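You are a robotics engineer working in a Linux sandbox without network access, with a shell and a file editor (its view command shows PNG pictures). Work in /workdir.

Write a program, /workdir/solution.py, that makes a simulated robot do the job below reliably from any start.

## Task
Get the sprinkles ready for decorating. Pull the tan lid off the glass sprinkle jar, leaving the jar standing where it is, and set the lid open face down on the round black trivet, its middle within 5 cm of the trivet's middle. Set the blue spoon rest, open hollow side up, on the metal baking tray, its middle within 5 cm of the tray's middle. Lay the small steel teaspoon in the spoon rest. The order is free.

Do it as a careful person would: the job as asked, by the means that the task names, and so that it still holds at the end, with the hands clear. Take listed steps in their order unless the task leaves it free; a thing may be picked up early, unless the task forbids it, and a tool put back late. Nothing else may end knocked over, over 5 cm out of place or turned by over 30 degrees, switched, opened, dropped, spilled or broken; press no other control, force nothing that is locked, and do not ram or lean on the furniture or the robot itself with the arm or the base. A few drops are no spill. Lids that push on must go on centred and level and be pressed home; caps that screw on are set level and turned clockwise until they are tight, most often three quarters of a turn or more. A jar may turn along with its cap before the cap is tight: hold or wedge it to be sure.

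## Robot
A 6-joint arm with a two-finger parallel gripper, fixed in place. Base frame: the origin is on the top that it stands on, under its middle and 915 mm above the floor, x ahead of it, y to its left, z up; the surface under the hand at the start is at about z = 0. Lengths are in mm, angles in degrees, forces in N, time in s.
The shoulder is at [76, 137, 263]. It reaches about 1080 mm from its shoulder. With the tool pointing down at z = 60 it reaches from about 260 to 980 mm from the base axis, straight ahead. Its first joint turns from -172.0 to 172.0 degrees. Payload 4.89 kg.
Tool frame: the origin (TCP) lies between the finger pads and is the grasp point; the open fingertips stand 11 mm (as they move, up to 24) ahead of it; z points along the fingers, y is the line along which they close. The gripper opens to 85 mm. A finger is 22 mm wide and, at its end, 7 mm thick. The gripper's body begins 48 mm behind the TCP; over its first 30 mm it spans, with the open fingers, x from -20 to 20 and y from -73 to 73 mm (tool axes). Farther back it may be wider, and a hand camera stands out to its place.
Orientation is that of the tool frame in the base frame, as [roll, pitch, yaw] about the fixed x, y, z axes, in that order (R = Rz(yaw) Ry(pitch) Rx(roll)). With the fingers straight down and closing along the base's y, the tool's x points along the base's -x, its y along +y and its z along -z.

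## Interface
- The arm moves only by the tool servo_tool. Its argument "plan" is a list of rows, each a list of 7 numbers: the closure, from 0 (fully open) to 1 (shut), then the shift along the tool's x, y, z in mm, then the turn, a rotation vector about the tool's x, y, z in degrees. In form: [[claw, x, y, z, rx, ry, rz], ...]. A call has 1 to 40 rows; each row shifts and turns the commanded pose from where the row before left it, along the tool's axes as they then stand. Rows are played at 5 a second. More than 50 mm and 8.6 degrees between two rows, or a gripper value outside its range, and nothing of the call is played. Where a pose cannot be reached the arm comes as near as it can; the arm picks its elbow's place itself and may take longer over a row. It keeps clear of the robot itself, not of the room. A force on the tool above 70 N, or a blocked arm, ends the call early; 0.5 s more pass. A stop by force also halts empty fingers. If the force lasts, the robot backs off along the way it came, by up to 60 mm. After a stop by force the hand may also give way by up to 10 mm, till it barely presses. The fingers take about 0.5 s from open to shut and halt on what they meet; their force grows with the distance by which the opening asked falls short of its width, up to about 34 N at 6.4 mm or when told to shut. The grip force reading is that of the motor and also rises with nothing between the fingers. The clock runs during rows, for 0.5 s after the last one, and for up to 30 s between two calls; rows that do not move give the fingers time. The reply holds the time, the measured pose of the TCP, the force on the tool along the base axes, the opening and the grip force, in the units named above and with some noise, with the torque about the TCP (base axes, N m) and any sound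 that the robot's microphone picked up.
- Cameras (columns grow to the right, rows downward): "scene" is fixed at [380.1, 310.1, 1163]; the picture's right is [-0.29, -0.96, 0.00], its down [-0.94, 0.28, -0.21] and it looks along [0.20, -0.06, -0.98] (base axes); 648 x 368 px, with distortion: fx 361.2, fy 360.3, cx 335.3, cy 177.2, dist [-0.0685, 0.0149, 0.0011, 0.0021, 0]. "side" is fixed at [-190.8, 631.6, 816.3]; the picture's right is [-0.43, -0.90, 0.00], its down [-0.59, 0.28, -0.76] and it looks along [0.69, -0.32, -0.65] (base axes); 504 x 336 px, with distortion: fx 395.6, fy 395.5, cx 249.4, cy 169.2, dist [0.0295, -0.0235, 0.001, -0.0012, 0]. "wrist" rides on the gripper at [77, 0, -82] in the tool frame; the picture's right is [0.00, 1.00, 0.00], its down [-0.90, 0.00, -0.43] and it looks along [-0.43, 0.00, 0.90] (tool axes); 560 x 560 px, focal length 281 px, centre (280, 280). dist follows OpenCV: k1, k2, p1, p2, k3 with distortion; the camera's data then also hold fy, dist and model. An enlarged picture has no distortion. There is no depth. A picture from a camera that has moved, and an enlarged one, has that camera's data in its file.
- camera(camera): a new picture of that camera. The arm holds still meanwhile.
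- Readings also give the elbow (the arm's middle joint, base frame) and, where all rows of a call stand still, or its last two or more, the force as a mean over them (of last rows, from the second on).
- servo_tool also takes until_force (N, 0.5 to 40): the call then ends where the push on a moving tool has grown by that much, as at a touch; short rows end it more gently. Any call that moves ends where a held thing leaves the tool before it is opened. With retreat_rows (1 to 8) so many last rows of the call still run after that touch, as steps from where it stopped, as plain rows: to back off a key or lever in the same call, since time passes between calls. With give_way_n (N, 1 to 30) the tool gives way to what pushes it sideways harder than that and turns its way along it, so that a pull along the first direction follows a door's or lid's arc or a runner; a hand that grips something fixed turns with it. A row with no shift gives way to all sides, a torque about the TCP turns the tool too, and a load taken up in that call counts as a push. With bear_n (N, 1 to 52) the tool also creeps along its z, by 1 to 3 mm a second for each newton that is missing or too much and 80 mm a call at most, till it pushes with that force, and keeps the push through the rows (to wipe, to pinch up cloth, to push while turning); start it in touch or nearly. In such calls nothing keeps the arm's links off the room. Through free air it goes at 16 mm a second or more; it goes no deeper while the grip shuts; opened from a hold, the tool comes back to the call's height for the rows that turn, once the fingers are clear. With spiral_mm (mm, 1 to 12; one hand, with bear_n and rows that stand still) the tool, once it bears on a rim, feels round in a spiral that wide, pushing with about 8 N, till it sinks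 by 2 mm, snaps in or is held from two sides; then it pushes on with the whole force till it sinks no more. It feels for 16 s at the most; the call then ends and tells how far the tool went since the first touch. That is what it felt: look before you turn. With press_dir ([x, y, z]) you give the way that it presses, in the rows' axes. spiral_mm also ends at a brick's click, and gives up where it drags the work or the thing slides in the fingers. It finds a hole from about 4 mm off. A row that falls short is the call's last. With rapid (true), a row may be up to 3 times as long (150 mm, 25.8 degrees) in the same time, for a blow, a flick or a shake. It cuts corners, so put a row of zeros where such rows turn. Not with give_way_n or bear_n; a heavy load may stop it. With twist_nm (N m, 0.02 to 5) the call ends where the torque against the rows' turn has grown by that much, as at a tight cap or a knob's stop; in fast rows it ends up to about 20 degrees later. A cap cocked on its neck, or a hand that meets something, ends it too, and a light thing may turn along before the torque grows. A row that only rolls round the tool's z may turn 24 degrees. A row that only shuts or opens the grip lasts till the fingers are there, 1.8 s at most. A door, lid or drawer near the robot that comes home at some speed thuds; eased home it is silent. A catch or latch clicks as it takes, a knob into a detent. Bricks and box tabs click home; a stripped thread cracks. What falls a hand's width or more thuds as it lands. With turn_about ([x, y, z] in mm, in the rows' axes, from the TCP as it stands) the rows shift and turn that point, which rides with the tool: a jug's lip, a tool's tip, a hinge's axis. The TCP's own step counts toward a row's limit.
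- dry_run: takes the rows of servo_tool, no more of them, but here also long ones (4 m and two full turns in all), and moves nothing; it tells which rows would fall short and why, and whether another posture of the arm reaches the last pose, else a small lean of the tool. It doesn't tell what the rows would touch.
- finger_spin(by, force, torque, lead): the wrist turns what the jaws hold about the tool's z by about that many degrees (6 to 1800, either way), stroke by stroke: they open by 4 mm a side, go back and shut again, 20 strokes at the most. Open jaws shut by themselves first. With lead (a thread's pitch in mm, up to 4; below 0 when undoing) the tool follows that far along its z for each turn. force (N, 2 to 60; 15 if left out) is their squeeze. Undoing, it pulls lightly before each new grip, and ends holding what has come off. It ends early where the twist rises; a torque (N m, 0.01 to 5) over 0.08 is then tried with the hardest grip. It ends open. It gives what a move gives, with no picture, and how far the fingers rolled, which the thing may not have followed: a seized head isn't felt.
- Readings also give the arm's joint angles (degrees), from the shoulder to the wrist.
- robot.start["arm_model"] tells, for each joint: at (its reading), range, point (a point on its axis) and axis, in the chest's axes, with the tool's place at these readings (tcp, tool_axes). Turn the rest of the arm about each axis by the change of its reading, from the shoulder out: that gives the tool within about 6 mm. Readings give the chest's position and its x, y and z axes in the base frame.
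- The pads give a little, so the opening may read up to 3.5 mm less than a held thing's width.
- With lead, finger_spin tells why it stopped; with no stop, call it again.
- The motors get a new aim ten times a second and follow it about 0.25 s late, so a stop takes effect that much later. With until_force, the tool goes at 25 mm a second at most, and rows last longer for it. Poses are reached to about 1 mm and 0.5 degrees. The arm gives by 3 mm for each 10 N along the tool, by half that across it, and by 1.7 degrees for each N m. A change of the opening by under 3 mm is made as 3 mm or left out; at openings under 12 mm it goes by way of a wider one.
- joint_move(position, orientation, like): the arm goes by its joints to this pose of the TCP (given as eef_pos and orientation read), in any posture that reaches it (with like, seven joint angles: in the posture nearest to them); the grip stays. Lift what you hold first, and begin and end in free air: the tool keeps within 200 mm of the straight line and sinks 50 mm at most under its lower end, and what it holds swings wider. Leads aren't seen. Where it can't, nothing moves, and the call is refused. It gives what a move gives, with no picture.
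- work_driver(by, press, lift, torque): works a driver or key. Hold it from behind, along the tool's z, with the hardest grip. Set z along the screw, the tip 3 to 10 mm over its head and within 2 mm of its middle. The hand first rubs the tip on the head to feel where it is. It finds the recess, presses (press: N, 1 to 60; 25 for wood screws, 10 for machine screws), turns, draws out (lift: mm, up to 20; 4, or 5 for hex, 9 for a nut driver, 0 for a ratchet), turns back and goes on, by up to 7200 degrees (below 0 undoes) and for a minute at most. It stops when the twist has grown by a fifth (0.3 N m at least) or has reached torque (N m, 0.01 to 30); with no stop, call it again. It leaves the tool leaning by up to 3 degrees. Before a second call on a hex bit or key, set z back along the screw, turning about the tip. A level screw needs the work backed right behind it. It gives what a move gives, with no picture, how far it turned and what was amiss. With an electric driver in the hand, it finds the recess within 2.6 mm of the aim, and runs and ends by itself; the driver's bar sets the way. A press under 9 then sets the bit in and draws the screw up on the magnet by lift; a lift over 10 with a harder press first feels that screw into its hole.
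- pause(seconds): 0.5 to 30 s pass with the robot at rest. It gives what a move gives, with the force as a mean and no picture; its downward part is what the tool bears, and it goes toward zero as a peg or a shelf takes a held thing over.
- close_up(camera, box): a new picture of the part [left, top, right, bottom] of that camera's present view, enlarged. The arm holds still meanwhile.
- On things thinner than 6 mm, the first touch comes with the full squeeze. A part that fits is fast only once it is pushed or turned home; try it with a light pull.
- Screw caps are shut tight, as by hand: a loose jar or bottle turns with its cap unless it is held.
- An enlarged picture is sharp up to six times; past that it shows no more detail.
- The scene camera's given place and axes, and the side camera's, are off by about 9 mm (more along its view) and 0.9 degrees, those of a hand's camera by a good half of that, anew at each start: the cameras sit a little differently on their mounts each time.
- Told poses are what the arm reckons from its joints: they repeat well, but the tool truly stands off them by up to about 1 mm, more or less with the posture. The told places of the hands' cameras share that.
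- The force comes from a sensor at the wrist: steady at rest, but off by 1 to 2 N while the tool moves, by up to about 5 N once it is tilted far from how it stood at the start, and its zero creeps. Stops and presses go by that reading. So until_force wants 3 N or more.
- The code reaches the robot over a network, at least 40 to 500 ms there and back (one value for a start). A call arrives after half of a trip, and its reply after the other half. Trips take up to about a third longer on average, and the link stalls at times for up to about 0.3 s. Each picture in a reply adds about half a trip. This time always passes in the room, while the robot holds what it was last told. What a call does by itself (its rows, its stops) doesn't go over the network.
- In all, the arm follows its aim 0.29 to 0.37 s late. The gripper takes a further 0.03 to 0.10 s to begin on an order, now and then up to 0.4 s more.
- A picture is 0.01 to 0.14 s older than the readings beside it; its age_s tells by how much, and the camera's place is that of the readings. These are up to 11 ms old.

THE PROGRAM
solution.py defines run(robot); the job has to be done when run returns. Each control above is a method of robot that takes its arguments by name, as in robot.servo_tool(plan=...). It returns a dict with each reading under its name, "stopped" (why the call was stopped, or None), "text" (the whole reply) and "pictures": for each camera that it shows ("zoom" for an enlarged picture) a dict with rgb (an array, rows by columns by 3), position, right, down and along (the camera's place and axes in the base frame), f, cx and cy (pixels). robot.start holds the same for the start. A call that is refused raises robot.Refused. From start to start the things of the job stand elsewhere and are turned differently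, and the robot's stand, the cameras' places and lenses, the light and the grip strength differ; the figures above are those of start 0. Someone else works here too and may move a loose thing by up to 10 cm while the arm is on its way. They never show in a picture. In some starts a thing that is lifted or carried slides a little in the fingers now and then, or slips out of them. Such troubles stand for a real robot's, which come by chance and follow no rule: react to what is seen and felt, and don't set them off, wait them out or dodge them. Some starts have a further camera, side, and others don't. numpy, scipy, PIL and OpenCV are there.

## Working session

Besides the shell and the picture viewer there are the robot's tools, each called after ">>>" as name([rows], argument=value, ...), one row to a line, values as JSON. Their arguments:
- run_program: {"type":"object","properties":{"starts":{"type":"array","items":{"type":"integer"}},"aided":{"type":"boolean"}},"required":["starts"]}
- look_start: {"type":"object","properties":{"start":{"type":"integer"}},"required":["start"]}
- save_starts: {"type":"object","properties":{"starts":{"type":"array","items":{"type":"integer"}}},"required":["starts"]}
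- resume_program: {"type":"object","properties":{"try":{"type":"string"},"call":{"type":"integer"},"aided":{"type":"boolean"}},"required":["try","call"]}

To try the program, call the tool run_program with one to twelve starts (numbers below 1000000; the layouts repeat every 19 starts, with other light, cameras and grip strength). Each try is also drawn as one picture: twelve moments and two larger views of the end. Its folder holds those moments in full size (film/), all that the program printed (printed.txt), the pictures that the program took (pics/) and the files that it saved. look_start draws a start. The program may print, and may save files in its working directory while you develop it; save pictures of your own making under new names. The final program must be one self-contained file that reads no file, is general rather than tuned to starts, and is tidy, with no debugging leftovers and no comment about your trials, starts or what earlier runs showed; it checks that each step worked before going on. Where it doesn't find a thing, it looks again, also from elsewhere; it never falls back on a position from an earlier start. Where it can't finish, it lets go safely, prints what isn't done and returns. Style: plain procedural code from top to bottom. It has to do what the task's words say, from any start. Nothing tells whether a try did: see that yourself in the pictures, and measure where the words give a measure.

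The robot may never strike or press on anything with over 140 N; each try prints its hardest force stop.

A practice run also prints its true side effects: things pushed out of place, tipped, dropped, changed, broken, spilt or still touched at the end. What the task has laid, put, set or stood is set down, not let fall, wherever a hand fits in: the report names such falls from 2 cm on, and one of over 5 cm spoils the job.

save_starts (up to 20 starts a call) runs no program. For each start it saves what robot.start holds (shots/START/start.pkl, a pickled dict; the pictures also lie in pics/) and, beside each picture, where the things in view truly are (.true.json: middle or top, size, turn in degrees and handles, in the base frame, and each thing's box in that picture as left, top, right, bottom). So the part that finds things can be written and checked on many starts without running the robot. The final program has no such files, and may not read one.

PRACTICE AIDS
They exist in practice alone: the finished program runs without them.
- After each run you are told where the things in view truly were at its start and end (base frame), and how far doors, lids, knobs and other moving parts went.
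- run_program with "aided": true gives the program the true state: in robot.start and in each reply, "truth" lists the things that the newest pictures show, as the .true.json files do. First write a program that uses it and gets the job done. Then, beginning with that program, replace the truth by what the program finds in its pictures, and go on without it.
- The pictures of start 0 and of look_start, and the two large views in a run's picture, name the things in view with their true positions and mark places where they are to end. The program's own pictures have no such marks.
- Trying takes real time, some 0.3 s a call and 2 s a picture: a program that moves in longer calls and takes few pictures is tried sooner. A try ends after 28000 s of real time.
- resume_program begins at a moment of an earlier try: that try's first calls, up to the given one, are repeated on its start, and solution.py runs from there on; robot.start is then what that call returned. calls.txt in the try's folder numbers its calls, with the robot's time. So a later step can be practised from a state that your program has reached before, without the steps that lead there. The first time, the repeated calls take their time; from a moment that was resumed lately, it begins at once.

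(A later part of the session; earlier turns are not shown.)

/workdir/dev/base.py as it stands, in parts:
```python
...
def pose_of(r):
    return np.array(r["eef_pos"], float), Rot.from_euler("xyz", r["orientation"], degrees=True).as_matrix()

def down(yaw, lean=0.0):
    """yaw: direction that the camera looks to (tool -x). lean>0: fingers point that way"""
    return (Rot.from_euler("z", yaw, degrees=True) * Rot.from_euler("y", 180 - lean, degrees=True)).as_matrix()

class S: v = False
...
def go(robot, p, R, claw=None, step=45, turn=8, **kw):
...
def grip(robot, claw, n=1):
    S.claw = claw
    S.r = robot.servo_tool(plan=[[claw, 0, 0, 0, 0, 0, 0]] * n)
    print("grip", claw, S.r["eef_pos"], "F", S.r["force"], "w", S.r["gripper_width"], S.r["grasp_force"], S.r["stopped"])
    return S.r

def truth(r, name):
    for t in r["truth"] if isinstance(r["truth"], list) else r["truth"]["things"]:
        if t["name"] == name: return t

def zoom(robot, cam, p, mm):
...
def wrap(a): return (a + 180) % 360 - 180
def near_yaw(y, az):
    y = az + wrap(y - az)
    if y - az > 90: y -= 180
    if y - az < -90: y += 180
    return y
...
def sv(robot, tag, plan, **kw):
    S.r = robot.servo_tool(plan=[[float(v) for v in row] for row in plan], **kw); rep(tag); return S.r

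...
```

>>> run_program(starts=[0,1], aided=true)

```text
start 0: the program ran to its end; ended at 42 s after 24 calls; force stops 0; side effects: sprinkle jar/cap is still touched; picture: runs/006_start0/film.png
truly, at the start (base frame, mm): sprinkle jar middle [739.0, 558.0, 47.0], turned 115.0 degrees; lid middle [739.0, 558.0, 97.0], turned 115.0 degrees; trivet top [216.0, 250.0, 18.0], turned -88.0 degrees; spoon rest middle [797.0, -76.0, 14.0], turned -63.0 degrees; baking sheet top [653.0, 315.0, 4.0], turned -176.0 degrees; teaspoon middle [630.0, 650.0, 7.0], turned -180.0 degrees; trivet middle [216.0, 250.0, 9.0], turned -88.0 degrees
truly, at the end (base frame, mm): sprinkle jar middle [740.0, 557.0, 47.0], turned 115.0 degrees; lid middle [740.0, 558.0, 97.0], turned 115.0 degrees; trivet top [216.0, 250.0, 18.0], turned -88.0 degrees; spoon rest middle [797.0, -76.0, 14.0], turned -63.0 degrees; baking sheet top [653.0, 315.0, 4.0], turned -176.0 degrees; teaspoon middle [630.0, 650.0, 7.0], turned -180.0 degrees; tongs middle [795.0, 765.0, 15.0], turned -87.0 degrees; wafer bowl middle [510.0, 550.0, 34.0], turned -180.0 degrees; baking tray middle [653.0, 315.0, 9.0], turned -176.0 degrees; dipping fork middle [675.0, 800.0, 6.0], turned -96.0 degrees; plain pretzel middle [537.0, 788.0, 10.0], turned -105.0 degrees; plain pretzel middle [483.0, 787.0, 10.0], turned 70.0 degrees; pretzel plate middle [510.0, 815.0, 10.0], turned -180.0 degrees; plain pretzel middle [538.0, 843.0, 10.0], turned -160.0 degrees; plain pretzel middle [484.0, 841.0, 10.0], turned -40.0 degrees
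98.0], 115.0, 2) jar ([739.0, 558.0, 48.0], 115.0, 2) []
back t 26.1 [739.7, 556.9, 115.2] [-179.7, 0.1, -142.9] F [0.4, -2.0, 5.1] M [-0.12, -0.1, 0.02] w 68.8 None | lid ([740.0, 557.0, 97.0], 115.0, 0) jar ([740.0, 557.0, 47.0], 115.0, 0) []
rock t 27.4 [741.0, 556.7, 115.9] [177.8, 0.0, -143.1] F [0.8, -2.4, 3.5] M [-0.35, -0.36, -0.01] w 68.8 None | lid ([741.0, 557.0, 98.0], 115.0, 2) jar ([740.0, 558.0, 48.0], 115.0, 2) []
back t 28.7 [738.4, 559.6, 115.4] [179.7, 0.0, -143.2] F [-1.8, 0.7, 6.0] M [0.08, -0.03, -0.02] w 68.8 None | lid ([739.0, 559.0, 97.0], 115.0, 0) jar ([739.0, 559.0, 47.0], 115.0, 0) []
rock t 30.1 [737.5, 560.3, 115.9] [-178.3, 0.2, -143.1] F [-2.1, 2.2, 4.6] M [0.39, 0.33, 0.01] w 68.8 None | lid ([738.0, 560.0, 98.0], 115.0, 2) jar ([739.0, 559.0, 48.0], 115.0, 2) []
back t 31.4 [739.4, 558.1, 115.2] [-179.9, 0.1, -143.1] F [0.0, -1.8, 5.1] M [0.02, -0.11, 0.02] w 68.8 None | lid ([740.0, 558.0, 97.0], 115.0, 0) jar ([740.0, 558.0, 47.0], 115.0, 0) []
rock t 32.7 [741.2, 556.5, 116.1] [177.8, 0.0, -143.2] F [0.3, -1.9, 3.1] M [-0.44, -0.33, -0.01] w 68.8 None | lid ([741.0, 557.0, 98.0], 115.0, 2) jar ([740.0, 558.0, 48.0], 115.0, 2) []
back t 34.0 [738.7, 559.3, 115.1] [179.8, 0.0, -143.0] F [-1.9, 1.0, 5.9] M [0.01, -0.08, -0.01] w 68.8 None | lid ([739.0, 559.0, 97.0], 115.0, 0) jar ([739.0, 559.0, 47.0], 115.0, 0) []
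rock t 35.3 [737.9, 559.7, 115.9] [-177.8, 0.1, -143.0] F [-1.9, 1.4, 3.3] M [0.38, 0.22, 0.01] w 68.8 None | lid ([739.0, 559.0, 98.0], 115.0, 2) jar ([740.0, 558.0, 48.0], 115.0, 2) []
back t 36.7 [739.6, 557.5, 115.5] [-179.6, 0.1, -143.0] F [0.9, -3.0, 5.8] M [-0.19, -0.1, 0.01] w 68.8 None | lid ([740.0, 557.0, 97.0], 115.0, 0) jar ([740.0, 557.0, 47.0], 115.0, 0) []
rock t 38.0 [740.7, 556.0, 116.1] [177.8, 0.0, -143.1] F [0.8, -1.9, 3.3] M [-0.39, -0.29, 0.0] w 68.8 None | lid ([741.0, 557.0, 98.0], 115.0, 2) jar ([739.0, 558.0, 48.0], 115.0, 2) []
back t 39.4 [738.3, 559.5, 115.2] [179.9, 0.1, -143.2] F [-2.3, 0.5, 5.0] M [0.04, 0.07, 0.02] w 68.8 None | lid ([739.0, 559.0, 97.0], 115.0, 0) jar ([738.0, 559.0, 47.0], 115.0, 0) []
rock t 40.7 [737.5, 560.1, 115.9] [-178.2, 0.2, -143.0] F [-1.9, 2.4, 4.3] M [0.35, 0.38, -0.02] w 68.8 None | lid ([738.0, 559.0, 98.0], 115.0, 2) jar ([739.0, 558.0, 48.0], 115.0, 2) []
back t 42.1 [739.6, 557.8, 115.4] [-179.8, 0.0, -143.0] F [-0.8, -2.2, 5.2] M [-0.12, -0.12, 0.01] w 68.8 None | lid ([740.0, 557.0, 97.0], 115.0, 0) jar ([740.0, 557.0, 47.0], 115.0, 0) []

start 1: the program ran to its end; ended at 40 s after 24 calls; force stops 0; side effects: sprinkle jar/cap is still touched; picture: runs/006_start1/film.png
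truly, at the start (base frame, mm): sprinkle jar middle [720.0, 57.0, 47.0], turned -87.0 degrees; lid middle [720.0, 57.0, 97.0], turned -87.0 degrees; trivet top [129.0, 234.0, 18.0], turned 102.0 degrees; spoon rest middle [330.0, -287.0, 14.0], turned 101.0 degrees; baking sheet top [440.0, -11.0, 4.0], turned 135.0 degrees; teaspoon middle [759.0, 128.0, 7.0], turned -45.0 degrees; baking tray middle [440.0, -11.0, 9.0], turned 135.0 degrees
truly, at the end (base frame, mm): sprinkle jar middle [720.0, 55.0, 47.0], turned -87.0 degrees; lid middle [720.0, 55.0, 98.0], turned -87.0 degrees; trivet top [129.0, 234.0, 18.0], turned 102.0 degrees; spoon rest middle [330.0, -287.0, 14.0], turned 101.0 degrees; baking sheet top [440.0, -11.0, 4.0], turned 135.0 degrees; teaspoon middle [759.0, 128.0, 7.0], turned -45.0 degrees; wafer bowl middle [608.0, 240.0, 34.0], turned 135.0 degrees; tongs middle [961.0, 191.0, 15.0], turned -132.0 degrees; baking tray middle [440.0, -11.0, 9.0], turned 135.0 degrees; dipping fork middle [902.0, 301.0, 6.0], turned -141.0 degrees; plain pretzel middle [796.0, 390.0, 10.0], turned -150.0 degrees; plain pretzel middle [757.0, 427.0, 10.0], turned 25.0 degrees; pretzel plate middle [795.0, 428.0, 10.0], turned 135.0 degrees; plain pretzel middle [835.0, 428.0, 10.0], turned 155.0 degrees; plain pretzel middle [796.0, 465.0, 10.0], turned -85.0 degrees
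one | lid ([721.0, 58.0, 98.0], -87.0, 2) jar ([720.0, 56.0, 48.0], -87.0, 2) []
back t 24.2 [720.6, 55.8, 115.2] [-179.5, -0.1, -175.6] F [-0.9, -3.0, 7.0] M [-0.17, 0.03, -0.03] w 70.0 None | lid ([721.0, 55.0, 97.0], -87.0, 0) jar ([720.0, 55.0, 47.0], -87.0, 0) []
rock t 25.4 [720.4, 54.6, 116.0] [177.6, 0.2, -175.3] F [0.6, -2.1, 2.7] M [-0.38, -0.11, 0.0] w 70.0 None | lid ([720.0, 55.0, 98.0], -87.0, 2) jar ([720.0, 57.0, 48.0], -87.0, 2) []
back t 26.7 [720.1, 58.1, 115.1] [179.6, 0.2, -175.2] F [-0.9, 3.2, 7.6] M [0.26, 0.0, 0.02] w 70.0 None | lid ([720.0, 58.0, 97.0], -87.0, 0) jar ([720.0, 58.0, 47.0], -87.0, 0) []
rock t 27.9 [719.8, 59.1, 115.4] [-178.1, 0.0, -175.7] F [0.4, 2.1, 4.0] M [0.51, -0.01, -0.01] w 70.0 None | lid ([720.0, 58.0, 98.0], -87.0, 2) jar ([720.0, 57.0, 48.0], -87.0, 2) []
back t 29.2 [720.1, 56.1, 114.8] [-179.7, 0.0, -175.7] F [-2.1, -2.8, 6.9] M [-0.1, -0.04, -0.01] w 70.0 None | lid ([720.0, 56.0, 97.0], -87.0, 0) jar ([720.0, 56.0, 47.0], -87.0, 0) []
rock t 30.5 [720.1, 54.9, 115.2] [177.8, 0.1, -175.6] F [0.1, -2.3, 3.2] M [-0.38, -0.07, 0.01] w 70.0 None | lid ([720.0, 55.0, 98.0], -87.0, 2) jar ([720.0, 57.0, 48.0], -87.0, 2) []
back t 31.8 [720.1, 58.1, 114.7] [179.6, 0.0, -175.6] F [-1.5, 1.5, 6.9] M [0.22, -0.07, 0.0] w 70.0 None | lid ([720.0, 58.0, 97.0], -87.0, 0) jar ([720.0, 58.0, 47.0], -87.0, 0) []
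rock t 33.0 [720.0, 59.0, 115.1] [-177.8, 0.2, -175.4] F [-0.7, 2.2, 3.6] M [0.51, -0.02, 0.01] w 70.0 None | lid ([720.0, 58.0, 98.0], -87.0, 2) jar ([720.0, 56.0, 48.0], -87.0, 2) []
back t 34.3 [720.3, 55.2, 114.4] [-179.7, 0.1, -175.5] F [-0.3, -2.9, 5.6] M [-0.2, -0.08, -0.02] w 70.0 None | lid ([720.0, 55.0, 97.0], -87.0, 0) jar ([720.0, 55.0, 47.0], -87.0, 0) []
rock t 35.6 [720.5, 54.8, 115.3] [177.6, -0.2, -175.6] F [-0.7, -1.9, 3.6] M [-0.35, 0.03, -0.03] w 70.0 None | lid ([720.0, 55.0, 98.0], -87.0, 2) jar ([720.0, 57.0, 48.0], -87.0, 2) []
back t 36.8 [720.0, 58.7, 114.7] [179.5, -0.1, -175.5] F [-1.3, 2.6, 6.2] M [0.22, -0.09, 0.02] w 70.0 None | lid ([720.0, 58.0, 97.0], -87.0, 0) jar ([720.0, 59.0, 47.0], -87.0, 1) []
rock t 38.2 [720.3, 57.7, 115.5] [-177.2, -0.2, -175.4] F [-1.1, -1.0, 4.6] M [0.1, -0.02, 0.0] w 70.0 None | lid ([720.0, 56.0, 99.0], -87.0, 3) jar ([720.0, 55.0, 47.0], -87.0, 1) ['heardpop']
back t 39.5 [720.1, 55.8, 115.5] [-179.7, -0.1, -175.5] F [-1.6, -2.5, 7.1] M [0.02, -0.02, 0.0] w 70.0 None | lid ([720.0, 55.0, 98.0], -87.0, 0) jar ([720.0, 55.0, 47.0], -87.0, 0) []
```

```bash
cd /workdir; cat runs/006_start*/printed.txt | cut -c1-220
```

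```text
grip 1.0 [738.4, 558.1, 115.1] F [-0.6, 0.2, -0.4] w 68.8 34.0 None
gripped t 8.5 [738.4, 558.1, 115.1] [180.0, 0.0, -143.0] F [-0.6, 0.2, -0.4] M [-0.01, -0.06, 0.01] w 68.8 None | lid ([739.0, 558.0, 97.0], 115.0, 0) jar ([739.0, 558.0, 47.0], 115.0, 0) []
press t 9.8 [738.4, 558.1, 115.1] [180.0, 0.0, -143.0] F [-2.0, -0.6, 5.2] M [-0.07, -0.03, 0.0] w 68.8 None | lid ([739.0, 558.0, 97.0], 115.0, 0) jar ([739.0, 558.0, 47.0], 115.0, 0) []
rock t 11.1 [737.5, 560.0, 116.0] [-178.0, 0.0, -142.9] F [-2.1, 1.6, 3.8] M [0.39, 0.3, 0.03] w 68.8 None | lid ([738.0, 559.0, 98.0], 115.0, 2) jar ([739.0, 558.0, 48.0], 115.0, 2) []
wait t 13.8 [737.5, 560.0, 116.0] [-178.0, 0.0, -142.9] F [-2.1, 1.6, 3.8] M [0.38, 0.3, 0.03] w 68.8 None | lid ([738.0, 559.0, 98.0], 115.0, 2) jar ([739.0, 558.0, 48.0], 115.0, 2) []
wait t 16.5 [737.6, 559.9, 116.0] [-177.9, 0.0, -142.9] F [-2.1, 1.6, 3.8] M [0.38, 0.29, 0.04] w 68.8 None | lid ([738.0, 559.0, 98.0], 115.0, 2) jar ([739.0, 558.0, 48.0], 115.0, 2) []
wait t 19.3 [737.6, 559.9, 116.0] [-177.9, 0.0, -142.9] F [-1.9, 1.7, 3.7] M [0.36, 0.29, 0.03] w 68.8 None | lid ([738.0, 559.0, 98.0], 115.0, 2) jar ([739.0, 558.0, 48.0], 115.0, 2) []
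wait t 22.0 [737.6, 559.9, 116.0] [-177.9, 0.0, -142.9] F [-1.9, 1.8, 3.8] M [0.34, 0.29, 0.03] w 68.8 None | lid ([738.0, 559.0, 98.0], 115.0, 2) jar ([739.0, 558.0, 48.0], 115.0, 2) []
wait t 24.8 [737.6, 559.9, 116.0] [-177.9, 0.0, -142.9] F [-1.8, 1.6, 3.8] M [0.36, 0.28, 0.03] w 68.8 None | lid ([738.0, 559.0, 98.0], 115.0, 2) jar ([739.0, 558.0, 48.0], 115.0, 2) []
back t 26.1 [739.7, 556.9, 115.2] [-179.7, 0.1, -142.9] F [0.4, -2.0, 5.1] M [-0.12, -0.1, 0.02] w 68.8 None | lid ([740.0, 557.0, 97.0], 115.0, 0) jar ([740.0, 557.0, 47.0], 115.0, 0) []
rock t 27.4 [741.0, 556.7, 115.9] [177.8, 0.0, -143.1] F [0.8, -2.4, 3.5] M [-0.35, -0.36, -0.01] w 68.8 None | lid ([741.0, 557.0, 98.0], 115.0, 2) jar ([740.0, 558.0, 48.0], 115.0, 2) []
back t 28.7 [738.4, 559.6, 115.4] [179.7, 0.0, -143.2] F [-1.8, 0.7, 6.0] M [0.08, -0.03, -0.02] w 68.8 None | lid ([739.0, 559.0, 97.0], 115.0, 0) jar ([739.0, 559.0, 47.0], 115.0, 0) []
rock t 30.1 [737.5, 560.3, 115.9] [-178.3, 0.2, -143.1] F [-2.1, 2.2, 4.6] M [0.39, 0.33, 0.01] w 68.8 None | lid ([738.0, 560.0, 98.0], 115.0, 2) jar ([739.0, 559.0, 48.0], 115.0, 2) []
back t 31.4 [739.4, 558.1, 115.2] [-179.9, 0.1, -143.1] F [0.0, -1.8, 5.1] M [0.02, -0.11, 0.02] w 68.8 None | lid ([740.0, 558.0, 97.0], 115.0, 0) jar ([740.0, 558.0, 47.0], 115.0, 0) []
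rock t 32.7 [741.2, 556.5, 116.1] [177.8, 0.0, -143.2] F [0.3, -1.9, 3.1] M [-0.44, -0.33, -0.01] w 68.8 None | lid ([741.0, 557.0, 98.0], 115.0, 2) jar ([740.0, 558.0, 48.0], 115.0, 2) []
back t 34.0 [738.7, 559.3, 115.1] [179.8, 0.0, -143.0] F [-1.9, 1.0, 5.9] M [0.01, -0.08, -0.01] w 68.8 None | lid ([739.0, 559.0, 97.0], 115.0, 0) jar ([739.0, 559.0, 47.0], 115.0, 0) []
rock t 35.3 [737.9, 559.7, 115.9] [-177.8, 0.1, -143.0] F [-1.9, 1.4, 3.3] M [0.38, 0.22, 0.01] w 68.8 None | lid ([739.0, 559.0, 98.0], 115.0, 2) jar ([740.0, 558.0, 48.0], 115.0, 2) []
back t 36.7 [739.6, 557.5, 115.5] [-179.6, 0.1, -143.0] F [0.9, -3.0, 5.8] M [-0.19, -0.1, 0.01] w 68.8 None | lid ([740.0, 557.0, 97.0], 115.0, 0) jar ([740.0, 557.0, 47.0], 115.0, 0) []
rock t 38.0 [740.7, 556.0, 116.1] [177.8, 0.0, -143.1] F [0.8, -1.9, 3.3] M [-0.39, -0.29, 0.0] w 68.8 None | lid ([741.0, 557.0, 98.0], 115.0, 2) jar ([739.0, 558.0, 48.0], 115.0, 2) []
back t 39.4 [738.3, 559.5, 115.2] [179.9, 0.1, -143.2] F [-2.3, 0.5, 5.0] M [0.04, 0.07, 0.02] w 68.8 None | lid ([739.0, 559.0, 97.0], 115.0, 0) jar ([738.0, 559.0, 47.0], 115.0, 0) []
rock t 40.7 [737.5, 560.1, 115.9] [-178.2, 0.2, -143.0] F [-1.9, 2.4, 4.3] M [0.35, 0.38, -0.02] w 68.8 None | lid ([738.0, 559.0, 98.0], 115.0, 2) jar ([739.0, 558.0, 48.0], 115.0, 2) []
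back t 42.1 [739.6, 557.8, 115.4] [-179.8, 0.0, -143.0] F [-0.8, -2.2, 5.2] M [-0.12, -0.12, 0.01] w 68.8 None | lid ([740.0, 557.0, 97.0], 115.0, 0) jar ([740.0, 557.0, 47.0], 115.0, 0) []
grip 1.0 [719.4, 57.1, 115.3] F [-0.8, 0.2, 0.7] w 70.0 22.9 None
gripped t 7.0 [719.4, 57.1, 115.3] [179.9, 0.0, -175.5] F [-0.8, 0.2, 0.7] M [0.07, -0.05, 0.02] w 70.0 None | lid ([720.0, 57.0, 97.0], -87.0, 0) jar ([720.0, 57.0, 47.0], -87.0, 0) []
press t 8.3 [719.4, 57.2, 115.3] [180.0, 0.1, -175.5] F [-2.7, 0.0, 7.7] M [0.08, 0.01, 0.02] w 70.0 None | lid ([720.0, 57.0, 97.0], -87.0, 0) jar ([720.0, 57.0, 47.0], -87.0, 0) []
rock t 9.6 [720.1, 58.8, 115.9] [-177.9, 0.0, -175.5] F [-0.6, 1.6, 4.5] M [0.44, 0.09, 0.02] w 70.0 None | lid ([720.0, 58.0, 98.0], -87.0, 2) jar ([720.0, 56.0, 48.0], -87.0, 2) []
wait t 12.2 [720.3, 58.8, 116.0] [-177.9, 0.0, -175.4] F [-1.2, 1.2, 5.1] M [0.45, 0.06, 0.05] w 70.0 None | lid ([720.0, 58.0, 98.0], -87.0, 2) jar ([720.0, 56.0, 48.0], -87.0, 2) []
wait t 14.9 [720.4, 58.8, 116.0] [-177.9, 0.0, -175.4] F [-0.8, 1.2, 5.2] M [0.43, 0.1, 0.05] w 70.0 None | lid ([720.0, 58.0, 98.0], -87.0, 2) jar ([720.0, 56.0, 48.0], -87.0, 2) []
wait t 17.6 [720.4, 58.8, 116.0] [-177.8, 0.1, -175.4] F [-1.0, 1.1, 4.7] M [0.44, 0.05, 0.04] w 70.0 None | lid ([721.0, 58.0, 98.0], -87.0, 2) jar ([720.0, 56.0, 48.0], -87.0, 2) []
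wait t 20.2 [720.4, 58.7, 116.0] [-177.8, 0.1, -175.4] F [-0.8, 1.0, 5.4] M [0.44, 0.04, 0.04] w 70.0 None | lid ([721.0, 58.0, 98.0], -87.0, 2) jar ([720.0, 56.0, 48.0], -87.0, 2) []
wait t 22.9 [720.4, 58.7, 116.0] [-177.8, 0.1, -175.4] F [-1.0, 1.0, 5.1] M [0.43, 0.01, 0.04] w 70.0 None | lid ([721.0, 58.0, 98.0], -87.0, 2) jar ([720.0, 56.0, 48.0], -87.0, 2) []
back t 24.2 [720.6, 55.8, 115.2] [-179.5, -0.1, -175.6] F [-0.9, -3.0, 7.0] M [-0.17, 0.03, -0.03] w 70.0 None | lid ([721.0, 55.0, 97.0], -87.0, 0) jar ([720.0, 55.0, 47.0], -87.0, 0) []
rock t 25.4 [720.4, 54.6, 116.0] [177.6, 0.2, -175.3] F [0.6, -2.1, 2.7] M [-0.38, -0.11, 0.0] w 70.0 None | lid ([720.0, 55.0, 98.0], -87.0, 2) jar ([720.0, 57.0, 48.0], -87.0, 2) []
back t 26.7 [720.1, 58.1, 115.1] [179.6, 0.2, -175.2] F [-0.9, 3.2, 7.6] M [0.26, 0.0, 0.02] w 70.0 None | lid ([720.0, 58.0, 97.0], -87.0, 0) jar ([720.0, 58.0, 47.0], -87.0, 0) []
rock t 27.9 [719.8, 59.1, 115.4] [-178.1, 0.0, -175.7] F [0.4, 2.1, 4.0] M [0.51, -0.01, -0.01] w 70.0 None | lid ([720.0, 58.0, 98.0], -87.0, 2) jar ([720.0, 57.0, 48.0], -87.0, 2) []
back t 29.2 [720.1, 56.1, 114.8] [-179.7, 0.0, -175.7] F [-2.1, -2.8, 6.9] M [-0.1, -0.04, -0.01] w 70.0 None | lid ([720.0, 56.0, 97.0], -87.0, 0) jar ([720.0, 56.0, 47.0], -87.0, 0) []
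rock t 30.5 [720.1, 54.9, 115.2] [177.8, 0.1, -175.6] F [0.1, -2.3, 3.2] M [-0.38, -0.07, 0.01] w 70.0 None | lid ([720.0, 55.0, 98.0], -87.0, 2) jar ([720.0, 57.0, 48.0], -87.0, 2) []
back t 31.8 [720.1, 58.1, 114.7] [179.6, 0.0, -175.6] F [-1.5, 1.5, 6.9] M [0.22, -0.07, 0.0] w 70.0 None | lid ([720.0, 58.0, 97.0], -87.0, 0) jar ([720.0, 58.0, 47.0], -87.0, 0) []
rock t 33.0 [720.0, 59.0, 115.1] [-177.8, 0.2, -175.4] F [-0.7, 2.2, 3.6] M [0.51, -0.02, 0.01] w 70.0 None | lid ([720.0, 58.0, 98.0], -87.0, 2) jar ([720.0, 56.0, 48.0], -87.0, 2) []
back t 34.3 [720.3, 55.2, 114.4] [-179.7, 0.1, -175.5] F [-0.3, -2.9, 5.6] M [-0.2, -0.08, -0.02] w 70.0 None | lid ([720.0, 55.0, 97.0], -87.0, 0) jar ([720.0, 55.0, 47.0], -87.0, 0) []
rock t 35.6 [720.5, 54.8, 115.3] [177.6, -0.2, -175.6] F [-0.7, -1.9, 3.6] M [-0.35, 0.03, -0.03] w 70.0 None | lid ([720.0, 55.0, 98.0], -87.0, 2) jar ([720.0, 57.0, 48.0], -87.0, 2) []
back t 36.8 [720.0, 58.7, 114.7] [179.5, -0.1, -175.5] F [-1.3, 2.6, 6.2] M [0.22, -0.09, 0.02] w 70.0 None | lid ([720.0, 58.0, 97.0], -87.0, 0) jar ([720.0, 59.0, 47.0], -87.0, 1) []
rock t 38.2 [720.3, 57.7, 115.5] [-177.2, -0.2, -175.4] F [-1.1, -1.0, 4.6] M [0.1, -0.02, 0.0] w 70.0 None | lid ([720.0, 56.0, 99.0], -87.0, 3) jar ([720.0, 55.0, 47.0], -87.0, 1) ['heardpop']
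back t 39.5 [720.1, 55.8, 115.5] [-179.7, -0.1, -175.5] F [-1.6, -2.5, 7.1] M [0.02, -0.02, 0.0] w 70.0 None | lid ([720.0, 55.0, 98.0], -87.0, 0) jar ([720.0, 55.0, 47.0], -87.0, 0) []
```

```bash
cd /workdir; cat >> dev/base.py <<'EOF'

def rep(tag, r=None):
    r = r or S.r
    l, j = truth(r, "lid"), truth(r, "sprinkle jar")
    p, R = pose_of(r)
    print(tag, "z", p[2], "rl", round(wrap(r["orientation"][0] - 180), 1), "F", np.round(R.T @ r["force"], 1), "M", np.round(R.T @ r["wrist_torque"], 2), r["stopped"] or "",
          "L", l and (l["centre"][2], l["tilt"]), "J", j and ([int(v) for v in j["centre"]], j["tilt"]), r.get("heard", ""))
EOF
cat dev/base.py > solution.py; cat >> solution.py <<'EOF'

def run(robot):
    S.r = robot.start; S.claw = 0
    T = {n: truth(robot.start, n) for n in ["spoon rest", "lid", "teaspoon", "trivet", "baking sheet"]}
    c = np.array(T["lid"]["centre"]); az = np.degrees(np.arctan2(c[1], c[0]))
    go(robot, [c[0], c[1], 250], down(az))
    go(robot, [c[0], c[1], 140], down(az))
    go(robot, [c[0], c[1], 115], down(az), step=15)
    grip(robot, 1.0, 3)
    sv(robot, "press", [[1, 0, 0, 2, 0, 0, 0]] * 3)
    for k in range(6):
        s = 1 if k % 2 == 0 else -1
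        sv(robot, "rock", [[1, 0, 0, 0, s * 1.5, 0, 0]] * (3 + k // 2), turn_about=[0, s * 35, 21])
        h = "heard" in S.r
        sv(robot, "back", [[1, 0, 0, 0, -s * 1.5, 0, 0]] * (3 + k // 2), turn_about=[0, s * 35, 21])
        if h or "heard" in S.r: break
    go(robot, [c[0], c[1], 140], down(az), step=3)
    rep("up")
    print(robot.pause(seconds=0.5)["mean force"])
EOF
```

```text
(no output)
```

>>> run_program(starts=[0,1,4,7], aided=true)

```text
start 0: the program ran to its end; ended at 31 s after 17 calls; force stops 0; side effects: sprinkle jar/cap is still touched; picture: runs/007_start0/film.png
truly, at the start (base frame, mm): sprinkle jar middle [739.0, 558.0, 47.0], turned 115.0 degrees; lid middle [739.0, 558.0, 97.0], turned 115.0 degrees; trivet top [216.0, 250.0, 18.0], turned -88.0 degrees; spoon rest middle [797.0, -76.0, 14.0], turned -63.0 degrees; baking sheet top [653.0, 315.0, 4.0], turned -176.0 degrees; teaspoon middle [630.0, 650.0, 7.0], turned -180.0 degrees; trivet middle [216.0, 250.0, 9.0], turned -88.0 degrees
truly, at the end (base frame, mm): sprinkle jar middle [740.0, 556.0, 47.0], turned 115.0 degrees; lid middle [737.0, 559.0, 118.0], turned 115.0 degrees; trivet top [216.0, 250.0, 18.0], turned -88.0 degrees; spoon rest middle [797.0, -76.0, 14.0], turned -63.0 degrees; baking sheet top [653.0, 315.0, 4.0], turned -176.0 degrees; teaspoon middle [630.0, 650.0, 7.0], turned -180.0 degrees; wafer bowl middle [510.0, 550.0, 34.0], turned -180.0 degrees; tongs middle [795.0, 765.0, 15.0], turned -87.0 degrees; baking tray middle [653.0, 315.0, 9.0], turned -176.0 degrees; dipping fork middle [675.0, 800.0, 6.0], turned -96.0 degrees; plain pretzel middle [537.0, 788.0, 10.0], turned -105.0 degrees; plain pretzel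 middle [483.0, 787.0, 10.0], turned 70.0 degrees; pretzel plate middle [510.0, 815.0, 10.0], turned -180.0 degrees; plain pretzel middle [538.0, 843.0, 10.0], turned -160.0 degrees; plain pretzel middle [484.0, 841.0, 10.0], turned -40.0 degrees
grip 1.0 [738.1, 558.2, 115.5] F [-0.8, -0.1, -0.2] w 68.8 34.1 None
press z 115.7 rl -0.2 F [  4.8   2.  -10.2] M [-0.01  0.16  0.  ]  L (97.0, 0) J ([739, 558, 47], 0) 
rock z 116.0 rl 3.0 F [ 1.4  3.2 -7.4] M [-0.69  0.01 -0.07]  L (98.0, 2) J ([739, 558, 48], 2) 
back z 115.4 rl 0.7 F [ 3.5 -2.  -9.4] M [0.41 0.08 0.04]  L (97.0, 0) J ([740, 557, 47], 0) 
rock z 115.6 rl -3.4 F [ 1.1 -3.7 -4.6] M [ 0.52 -0.05  0.01]  L (98.0, 3) J ([740, 558, 48], 3) 
back z 114.3 rl -0.6 F [ 2.3  3.6 -8. ] M [-0.3  -0.1  -0.05]  L (97.0, 0) J ([739, 560, 47], 0) 
rock z 115.6 rl 4.9 F [-0.1  2.4 -4.2] M [-0.58 -0.04 -0.03]  L (99.0, 5) J ([740, 557, 49], 4) 
back z 114.0 rl 0.5 F [ 0.5 -3.4 -6.5] M [ 0.19 -0.01 -0.01]  L (97.0, 0) J ([741, 557, 47], 0) 
rock z 115.1 rl -5.0 F [ 0.6 -2.4 -3.6] M [ 0.54 -0.02  0.01]  L (99.0, 5) J ([739, 559, 49], 5) 
back z 113.7 rl -0.6 F [ 2.1  3.9 -7.5] M [-0.18 -0.04 -0.04]  L (97.0, 0) J ([738, 560, 47], 0) 
rock z 116.1 rl 7.4 F [-0.3 -1.2 -3.1] M [-0.13  0.09 -0.02]  L (100.0, 7) J ([741, 555, 49], 4) pop
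back z 115.1 rl 0.5 F [ 1.2 -3.5 -7.8] M [ 0.23 -0.04 -0.03]  L (99.0, 0) J ([742, 554, 48], 2) 
up z 134.6 rl -0.3 F [0.  0.3 1.1] M [ 0.01 -0.   -0.02]  L (118.0, 1) J ([740, 556, 47], 0) 
[-0.11, 0.25, -1.19]

start 1: the program ran to its end; ended at 22 s after 13 calls; force stops 0; side effects: sprinkle jar/cap is still touched; picture: runs/007_start1/film.png
truly, at the start (base frame, mm): sprinkle jar middle [720.0, 57.0, 47.0], turned -87.0 degrees; lid middle [720.0, 57.0, 97.0], turned -87.0 degrees; trivet top [129.0, 234.0, 18.0], turned 102.0 degrees; spoon rest middle [330.0, -287.0, 14.0], turned 101.0 degrees; baking sheet top [440.0, -11.0, 4.0], turned 135.0 degrees; teaspoon middle [759.0, 128.0, 7.0], turned -45.0 degrees; baking tray middle [440.0, -11.0, 9.0], turned 135.0 degrees
truly, at the end (base frame, mm): sprinkle jar middle [719.0, 54.0, 47.0], turned -89.0 degrees; lid middle [719.0, 56.0, 126.0], turned -91.0 degrees; trivet top [129.0, 234.0, 18.0], turned 102.0 degrees; spoon rest middle [330.0, -287.0, 14.0], turned 101.0 degrees; baking sheet top [440.0, -11.0, 4.0], turned 135.0 degrees; teaspoon middle [759.0, 128.0, 7.0], turned -45.0 degrees; wafer bowl middle [608.0, 240.0, 34.0], turned 135.0 degrees; tongs middle [961.0, 191.0, 15.0], turned -132.0 degrees; baking tray middle [440.0, -11.0, 9.0], turned 135.0 degrees; dipping fork middle [902.0, 301.0, 6.0], turned -141.0 degrees; plain pretzel middle [796.0, 390.0, 10.0], turned -150.0 degrees; plain pretzel middle [757.0, 427.0, 10.0], turned 25.0 degrees; pretzel plate middle [795.0, 428.0, 10.0], turned 135.0 degrees; plain pretzel middle [835.0, 428.0, 10.0], turned 155.0 degrees; plain pretzel middle [796.0, 465.0, 10.0], turned -85.0 degrees
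grip 1.0 [719.4, 57.4, 116.2] F [-1.6, 0.1, 3.6] w 70.0 22.9 None
press z 115.9 rl -0.1 F [  4.7   0.7 -16. ] M [-0.12 -0.01 -0.03]  L (97.0, 0) J ([720, 57, 47], 0) 
rock z 115.0 rl 3.4 F [ 1.3  2.2 -6.6] M [-0.61  0.04 -0.06]  L (98.0, 1) J ([720, 58, 48], 1) 
back z 113.7 rl 0.3 F [  2.4   1.2 -10.8] M [ 0.16  0.08 -0.01]  L (97.0, 0) J ([720, 57, 47], 0) 
rock z 113.8 rl -3.4 F [-0.4 -2.4 -5. ] M [0.58 0.02 0.  ]  L (98.0, 3) J ([720, 56, 48], 3) 
back z 112.8 rl -0.7 F [ 1.8  3.1 -7.9] M [-0.37 -0.07 -0.07]  L (97.0, 0) J ([720, 58, 47], 0) 
rock z 114.6 rl 6.0 F [ 0.7 -1.  -3.6] M [-0.1  -0.07 -0.  ]  L (100.0, 5) J ([720, 53, 49], 4) pop
back z 111.3 rl 0.3 F [ 0.7 -2.1 -3.4] M [-0.02 -0.01 -0.02]  L (99.0, 1) J ([719, 55, 47], 1) 
up z 138.8 rl -0.3 F [ 0.4 -0.8  0.4] M [-0.11 -0.05  0.01]  L (126.0, 0) J ([719, 54, 47], 0) 
[-0.24, -0.75, -0.04]

start 4: the program ran to its end; ended at 20 s after 13 calls; force stops 0; side effects: sprinkle jar/cap is still touched; picture: runs/007_start4/film.png
truly, at the start (base frame, mm): sprinkle jar middle [766.0, 105.0, 47.0], turned -123.0 degrees; lid middle [766.0, 105.0, 97.0], turned -123.0 degrees; trivet top [12.0, 316.0, 19.0], turned -13.0 degrees; spoon rest middle [324.0, -322.0, 14.0], turned -118.0 degrees; baking sheet top [365.0, 66.0, 4.0], turned 123.0 degrees; teaspoon middle [588.0, 427.0, 7.0], turned -39.0 degrees; baking tray middle [365.0, 66.0, 9.0], turned 123.0 degrees
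truly, at the end (base frame, mm): sprinkle jar middle [766.0, 103.0, 47.0], turned -122.0 degrees; lid middle [765.0, 106.0, 121.0], turned -122.0 degrees; trivet top [12.0, 316.0, 19.0], turned -13.0 degrees; spoon rest middle [324.0, -322.0, 14.0], turned -118.0 degrees; baking sheet top [365.0, 66.0, 4.0], turned 123.0 degrees; teaspoon middle [588.0, 427.0, 7.0], turned -39.0 degrees; tongs middle [891.0, 262.0, 15.0], turned -132.0 degrees; dipping fork middle [831.0, 371.0, 6.0], turned -141.0 degrees; wafer bowl middle [537.0, 311.0, 34.0], turned 135.0 degrees; plain pretzel middle [725.0, 460.0, 10.0], turned -150.0 degrees; plain pretzel middle [764.0, 498.0, 10.0], turned 155.0 degrees; pretzel plate middle [725.0, 499.0, 10.0], turned 135.0 degrees; plain pretzel middle [686.0, 498.0, 10.0], turned 25.0 degrees; baking tray middle [365.0, 66.0, 9.0], turned 123.0 degrees; plain pretzel middle [725.0, 535.0, 10.0], turned -85.0 degrees
grip 1.0 [765.9, 104.9, 115.4] F [-0.6, -0.3, 0.5] w 69.7 21.5 None
press z 115.4 rl 0.2 F [  4.6   0.2 -13.3] M [-0.09  0.06  0.01]  L (97.0, 0) J ([766, 105, 47], 0) 
rock z 115.0 rl 3.3 F [ 0.9  2.2 -7.1] M [-0.5   0.02 -0.02]  L (98.0, 1) J ([766, 106, 48], 1) 
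back z 113.5 rl 0.7 F [ 1.9 -1.3 -8.9] M [0.26 0.05 0.03]  L (97.0, 0) J ([766, 105, 47], 0) 
rock z 113.7 rl -3.7 F [ 0.4 -1.7 -3.8] M [ 0.37  0.04 -0.01]  L (98.0, 3) J ([766, 106, 48], 3) 
back z 112.4 rl -0.7 F [ 0.9  3.2 -5.9] M [-0.3 -0.   0. ]  L (97.0, 0) J ([765, 107, 47], 0) 
rock z 114.5 rl 5.9 F [-0.3 -1.5 -4.1] M [-0.11  0.03  0.01]  L (100.0, 5) J ([766, 104, 48], 2) pop
back z 112.7 rl 0.4 F [ 1.3 -3.7 -8. ] M [0.17 0.04 0.01]  L (98.0, 0) J ([766, 103, 47], 0) 
up z 136.0 rl 0.0 F [ 0.1 -0.3  0.5] M [-0.05 -0.02  0.02]  L (121.0, 1) J ([766, 103, 47], 0) 
[-0.1, -0.29, -0.5]

start 7: the program ran to its end; ended at 21 s after 13 calls; force stops 0; side effects: sprinkle jar/cap is still touched; picture: runs/007_start7/film.png
truly, at the start (base frame, mm): sprinkle jar middle [491.0, -379.0, 47.0], turned -66.0 degrees; lid middle [491.0, -379.0, 97.0], turned -66.0 degrees; trivet top [537.0, 271.0, 18.0], turned -50.0 degrees; spoon rest middle [231.0, 214.0, 14.0], turned -51.0 degrees; baking sheet top [315.0, -145.0, 4.0], turned 47.0 degrees; teaspoon middle [580.0, -410.0, 7.0], turned 45.0 degrees; trivet middle [537.0, 271.0, 9.0], turned -50.0 degrees; baking tray middle [315.0, -145.0, 9.0], turned 47.0 degrees; plain pretzel middle [776.0, 6.0, 39.0], turned 60.0 degrees; plain pretzel middle [769.0, -10.0, 31.0], turned 47.0 degrees; plain pretzel middle [776.0, -3.0, 35.0], turned -67.0 degrees; plain pretzel middle [769.0, -11.0, 18.0], turned -98.0 degrees; plain pretzel middle [767.0, -9.0, 9.0], turned 65.0 degrees; plain pretzel middle [778.0, -19.0, 23.0], turned 163.0 degrees; pretzel bag middle [810.0, 20.0, 49.0]; plain pretzel middle [799.0, 28.0, 32.0], turned 123.0 degrees
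truly, at the end (base frame, mm): sprinkle jar middle [489.0, -379.0, 47.0], turned -68.0 degrees; lid middle [489.0, -377.0, 123.0], turned -70.0 degrees; trivet top [537.0, 271.0, 18.0], turned -50.0 degrees; spoon rest middle [231.0, 214.0, 14.0], turned -51.0 degrees; baking sheet top [315.0, -145.0, 4.0], turned 47.0 degrees; teaspoon middle [580.0, -410.0, 7.0], turned 45.0 degrees; wafer bowl middle [594.0, -255.0, 34.0], turned 45.0 degrees; tongs middle [544.0, -608.0, 15.0], turned 138.0 degrees; plain pretzel middle [743.0, -442.0, 10.0], turned 120.0 degrees; dipping fork middle [654.0, -548.0, 6.0], turned 129.0 degrees; plain pretzel middle [781.0, -403.0, 10.0], turned -65.0 degrees; baking tray middle [315.0, -145.0, 9.0], turned 47.0 degrees; pretzel plate middle [781.0, -442.0, 10.0], turned 45.0 degrees; plain pretzel middle [781.0, -482.0, 10.0], turned 65.0 degrees; plain pretzel middle [818.0, -442.0, 10.0], turned -175.0 degrees
grip 1.0 [491.2, -378.7, 115.4] F [-0.6, -0.1, 0.5] w 69.4 22.3 None
press z 114.1 rl 0.0 F [  2.3   1.  -12.4] M [-0.05  0.12 -0.07]  L (97.0, 0) J ([491, -378, 47], 0) 
rock z 113.2 rl 3.4 F [ 0.4  2.5 -5.3] M [-0.45  0.02 -0.04]  L (98.0, 1) J ([492, -378, 48], 1) 
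back z 111.8 rl 0.2 F [ 0.7  1.2 -6.7] M [ 0.19  0.02 -0.01]  L (97.0, 0) J ([491, -379, 47], 0) 
rock z 112.5 rl -4.1 F [-0.1 -1.2 -1.2] M [ 0.31 -0.07 -0.04]  L (99.0, 3) J ([492, -377, 49], 3) 
back z 111.1 rl -0.5 F [-2.   2.4 -5. ] M [-0.2   0.06  0.05]  L (97.0, 0) J ([491, -377, 47], 0) 
rock z 113.6 rl 5.8 F [-0.7 -0.6 -2.1] M [-0.05  0.07  0.01]  L (100.0, 5) J ([490, -379, 47], 1) pop
back z 111.7 rl 0.3 F [ 1.3 -1.4 -5.5] M [0.07 0.05 0.01]  L (98.0, 0) J ([489, -379, 47], 0) 
up z 137.0 rl -0.3 F [-0.   0.3  0.4] M [ 0.04  0.02 -0.  ]  L (123.0, 1) J ([489, -379, 47], 0) 
[0.18, 0.27, -0.4]
```

```bash
cd /workdir; cat > dev/kin.py <<'EOF'
import numpy as np, pickle, json
from scipy.spatial.transform import Rotation as Rot
def load(s): return pickle.load(open(f'/workdir/shots/{s}/start.pkl','rb'))
def things(s):
    T={}
    for c in ['scene','wrist','side']:
        try: t=json.load(open(f'/workdir/shots/{s}/pics/000_{c}.true.json'))
        except: continue
        for x in t['things']: T.setdefault(x['name'],x)
    return {k:(np.array(v.get('centre',v.get('top'))),v.get('yaw')) for k,v in T.items()}
def down(yaw, lean=0.0):
    return (Rot.from_euler("z", yaw, degrees=True) * Rot.from_euler("y", 180 - lean, degrees=True)).as_matrix()
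def fk(m,q):
    R=np.eye(3);t=np.zeros(3);ax=[];pt=[]
    for a,p,d in zip(m['axis'],m['point'],np.radians(np.array(q)-m['at'])):
        a=np.array(a);p=np.array(p)
        ax.append(R@a);pt.append(R@p+t)
        Q=cv2.Rodrigues(a*d)[0]
        t=t+R@(p-Q@p);R=R@Q
    return R@m['tcp']+t+[0,0,263.1],R@np.array(m['tool_axes']).T,np.array(ax),np.array(pt)+[0,0,263.1]
import cv2
def ik(m,p,R,q):
    q=np.array(q,float)
    for i in range(60):
        p0,R0,ax,pt=fk(m,q)
        e=np.r_[p-p0,300*Rot.from_matrix(R@R0.T).as_rotvec()]
        if np.linalg.norm(e)<0.5: return q
        J=np.hstack([np.cross(ax,p0-pt),300*ax]).T
        d=np.degrees(np.linalg.solve(J.T@J+25*np.eye(7),J.T@e))
        q+=d*min(1,20/np.abs(d).max())
    return None
EOF
python3 - <<'EOF'
import sys; sys.path.insert(0,'/workdir/dev')
from kin import *
np.set_printoptions(precision=1,suppress=True,linewidth=200)
for s in range(19):
    d=load(s);w=d['pictures']['wrist'];R=Rot.from_euler('xyz',d['orientation'],degrees=True).as_matrix()
    m=d['arm_model'];T=things(s)
    out=[]
    for n,z,ls in [('lid',150,[0,10,15,20]),('trivet',45,[0,-10,-15,-20,-25])]:
        c=T[n][0];az=np.degrees(np.arctan2(c[1],c[0]-60))
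        r=[]
        for l in ls:
            q=ik(m,np.r_[c[:2],z],down(az-(8 if n=='lid' else 25),l),[az-10,10,0,90,100,90,0])
            r.append(int(q[3]) if q is not None else None)
        out.append(r)
    print(s,R.T@(w['position']-d['eef_pos']),R.T@w['along']*100,w['f'],w.get('dist'),m['point'][0],d['chest position'],out)
EOF
```

```text
0 [ 77.6  -0.1 -80.8] [-43.    0.1  90.3] 280.9 None [60.0, 0.0, 0.0] [0.0, -0.1, 263.1] [[34, 51, 57, 63], [157, 150, 147, 143, 140]]
1 [ 77.4  -0.6 -80.9] [-42.8  -0.1  90.4] 280.9 None [60.0, 0.0, 0.0] [0.1, 0.0, 263.2] [[92, 101, 105, 108], [165, 158, 155, 151, 148]]
2 [ 77.4   0.4 -81.2] [-42.9   0.   90.3] 280.9 None [60.0, 0.0, 0.0] [-0.1, -0.0, 263.0] [[69, 79, 83, 87], [170, 162, 159, 155, 152]]
3 [ 77.2  -0.9 -80.9] [-43.    0.1  90.3] 280.9 None [60.0, 0.0, 0.0] [0.0, -0.2, 263.1] [[51, 64, 69, 74], [147, 140, 137, 133, 130]]
4 [ 76.8   0.7 -80.8] [-42.9  -0.1  90.3] 280.9 None [60.0, 0.0, 0.0] [-0.0, 0.1, 262.8] [[82, 91, 95, 99], [153, 146, 143, 139, 136]]
5 [ 76.3  -0.2 -80.7] [-42.9  -0.   90.3] 280.9 None [60.0, 0.0, 0.0] [0.0, -0.0, 262.9] [[36, 52, 58, 63], [176, 167, 163, 160, 156]]
6 [ 76.   -0.9 -79. ] [-43.1   0.1  90.2] 280.9 None [60.0, 0.0, 0.0] [-0.0, 0.0, 263.1] [[36, 52, 58, 63], [159, 152, 149, 145, 142]]
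7 [ 76.1  -0.5 -81. ] [-43.1   0.1  90.2] 280.9 None [60.0, 0.0, 0.0] [0.0, 0.0, 263.0] [[108, 116, 120, 123], [116, 109, 105, 101, 97]]
8 [ 77.1  -0.6 -80.9] [-43.1   0.1  90.2] 280.9 None [60.0, 0.0, 0.0] [0.2, 0.1, 263.1] [[44, 58, 64, 68], [172, 164, 161, 157, 154]]
9 [ 76.7   0.5 -81. ] [-43.   -0.   90.3] 280.9 None [60.0, 0.0, 0.0] [0.1, 0.2, 263.1] [[36, 52, 58, 63], [155, 148, 145, 141, 138]]
10 [ 77.7   0.1 -81.2] [-43.1  -0.   90.2] 280.9 None [60.0, 0.0, 0.0] [-0.1, 0.1, 262.9] [[33, 50, 56, 62], [168, 161, 157, 154, 151]]
11 [ 76.5  -0.7 -80.9] [-42.9   0.   90.3] 280.9 None [60.0, 0.0, 0.0] [-0.0, 0.2, 262.9] [[33, 50, 56, 62], [163, 156, 153, 149, 146]]
12 [ 76.1   0.1 -81. ] [-43.   -0.1  90.3] 280.9 None [60.0, 0.0, 0.0] [0.0, -0.1, 263.2] [[48, 61, 66, 71], [152, 145, 142, 138, 135]]
13 [ 76.2   0.7 -81. ] [-43.    0.   90.3] 280.9 None [60.0, 0.0, 0.0] [0.1, -0.0, 263.1] [[48, 61, 67, 71], [160, 153, 150, 146, 143]]
14 [ 77.   -0.5 -81.1] [-43.   -0.1  90.3] 280.9 None [60.0, 0.0, 0.0] [-0.1, -0.0, 263.1] [[46, 60, 65, 70], [156, 150, 146, 143, 139]]
15 [ 76.1   0.3 -80.7] [-43.   -0.   90.3] 280.9 None [60.0, 0.0, 0.0] [0.0, -0.1, 263.1] [[67, 77, 81, 86], [174, 165, 162, 158, 155]]
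16 [ 76.9   0.5 -81. ] [-43.   -0.1  90.3] 280.9 None [60.0, 0.0, 0.0] [0.1, 0.1, 263.2] [[None, 31, 40, 47], [146, 140, 136, 133, 130]]
17 [ 76.4  -0.1 -81.2] [-43.   -0.1  90.3] 280.9 None [60.0, 0.0, 0.0] [-0.1, 0.2, 262.9] [[None, 27, 37, 45], [169, 162, 158, 155, 151]]
18 [ 76.4  -1.1 -80.9] [-43.1   0.1  90.2] 280.9 None [60.0, 0.0, 0.0] [0.1, 0.0, 262.9] [[9, 38, 46, 52], [166, 159, 156, 152, 149]]
```

```bash
cd /workdir; cat dev/base.py > solution.py; cat >> solution.py <<'EOF'

def u(a): return np.array([np.cos(np.radians(a)), np.sin(np.radians(a)), 0])
def st(tag, n):
    t = truth(S.r, n)
    print(tag, S.r["eef_pos"], "F", S.r["force"], "w", S.r["gripper_width"], S.r["stopped"] or "", t and (t["centre"], t["yaw"], t["tilt"], t["foot_top_z"]), S.r.get("heard", ""))
def run(robot):
    S.r = robot.start; S.claw = 0
    T = {n: truth(robot.start, n) for n in ["spoon rest", "lid", "teaspoon", "trivet", "baking sheet"]}
    t = T["spoon rest"]; c = np.array(t["centre"]) * [1, 1, 0]; az = np.degrees(np.arctan2(c[1], c[0]))
    g = c - 25 * u(t["yaw"]); y = near_yaw(t["yaw"], az); Z = np.array([0, 0, 1.])
    print(robot.dry_run(plan=[[0, -600, 0, 100, 0, 0, 0], [0, 900, 0, 0, 0, 0, 0]]))
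    go(robot, g + 250 * Z, down(y), claw=0.1)
    go(robot, g + 70 * Z, down(y))
    go(robot, g + 26 * Z, down(y), step=10); st("down", "spoon rest")
    robot.camera(camera="wrist")
    grip(robot, 1.0, 1); st("grip", "spoon rest")
    zoom(robot, "side", c, 150)
    go(robot, g + 90 * Z, down(y), step=10); st("up", "spoon rest")
    robot.camera(camera="wrist"); zoom(robot, "side", c + 60 * Z, 150)
    d = np.array(T["baking sheet"]["top"]) * [1, 1, 0]
    y2 = near_yaw(y, np.degrees(np.arctan2(d[1], d[0]))); ry = t["yaw"] + y2 - y
    g = d - 25 * u(ry)
    go(robot, g + 90 * Z, down(y2), step=30); st("over", "spoon rest")
    go(robot, g + 48 * Z, down(y2), step=15)
    go(robot, g + 20 * Z, down(y2), step=3, until_force=4); st("touch", "spoon rest")
    grip(robot, 0.15, 2); st("open", "spoon rest")
    go(robot, g + 200 * Z, down(y2), step=30); st("up", "spoon rest")
    robot.camera(camera="wrist")
    t = T["teaspoon"]; c = np.array(t["centre"]) * [1, 1, 0]; az = np.degrees(np.arctan2(c[1], c[0]))
    g = c - 12 * u(t["yaw"]); y = near_yaw(t["yaw"], az)
    go(robot, g + 200 * Z, down(y), claw=0.65); robot.camera(camera="wrist")
    go(robot, g + 45 * Z, down(y))
    go(robot, g + 20 * Z, down(y), step=3, until_force=4); st("touch", "teaspoon")
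    go(robot, pose_of(S.r)[0] + 2 * Z, down(y)); st("rise", "teaspoon")
    robot.camera(camera="wrist")
    grip(robot, 1.0, 1); st("grip", "teaspoon")
    go(robot, g + 120 * Z, down(y), step=10); st("up", "teaspoon")
    robot.camera(camera="wrist"); zoom(robot, "side", c + 100 * Z, 120)
    y2 = y + wrap(ry - t["yaw"]); q = d + (15 - 12) * u(ry)
    if abs(y2 - az) > 160: y2 -= 180 * np.sign(y2 - az)
    go(robot, (g + q) / 2 + 130 * Z, down((y + y2) / 2), step=30)
    go(robot, q + 120 * Z, down(y2), step=30); st("over", "teaspoon")
    go(robot, q + 65 * Z, down(y2), step=15); robot.camera(camera="wrist")
    go(robot, q + 25 * Z, down(y2), step=3, until_force=3); st("touch", "teaspoon")
    zoom(robot, "side", d, 150); robot.camera(camera="wrist")
    grip(robot, 0.8, 2); st("open", "teaspoon")
    go(robot, q + 150 * Z, down(y2), step=20); st("up", "teaspoon"); st("up", "spoon rest")
    robot.camera(camera="wrist"); zoom(robot, "side", d, 150)
EOF
```

```text
(no output)
```

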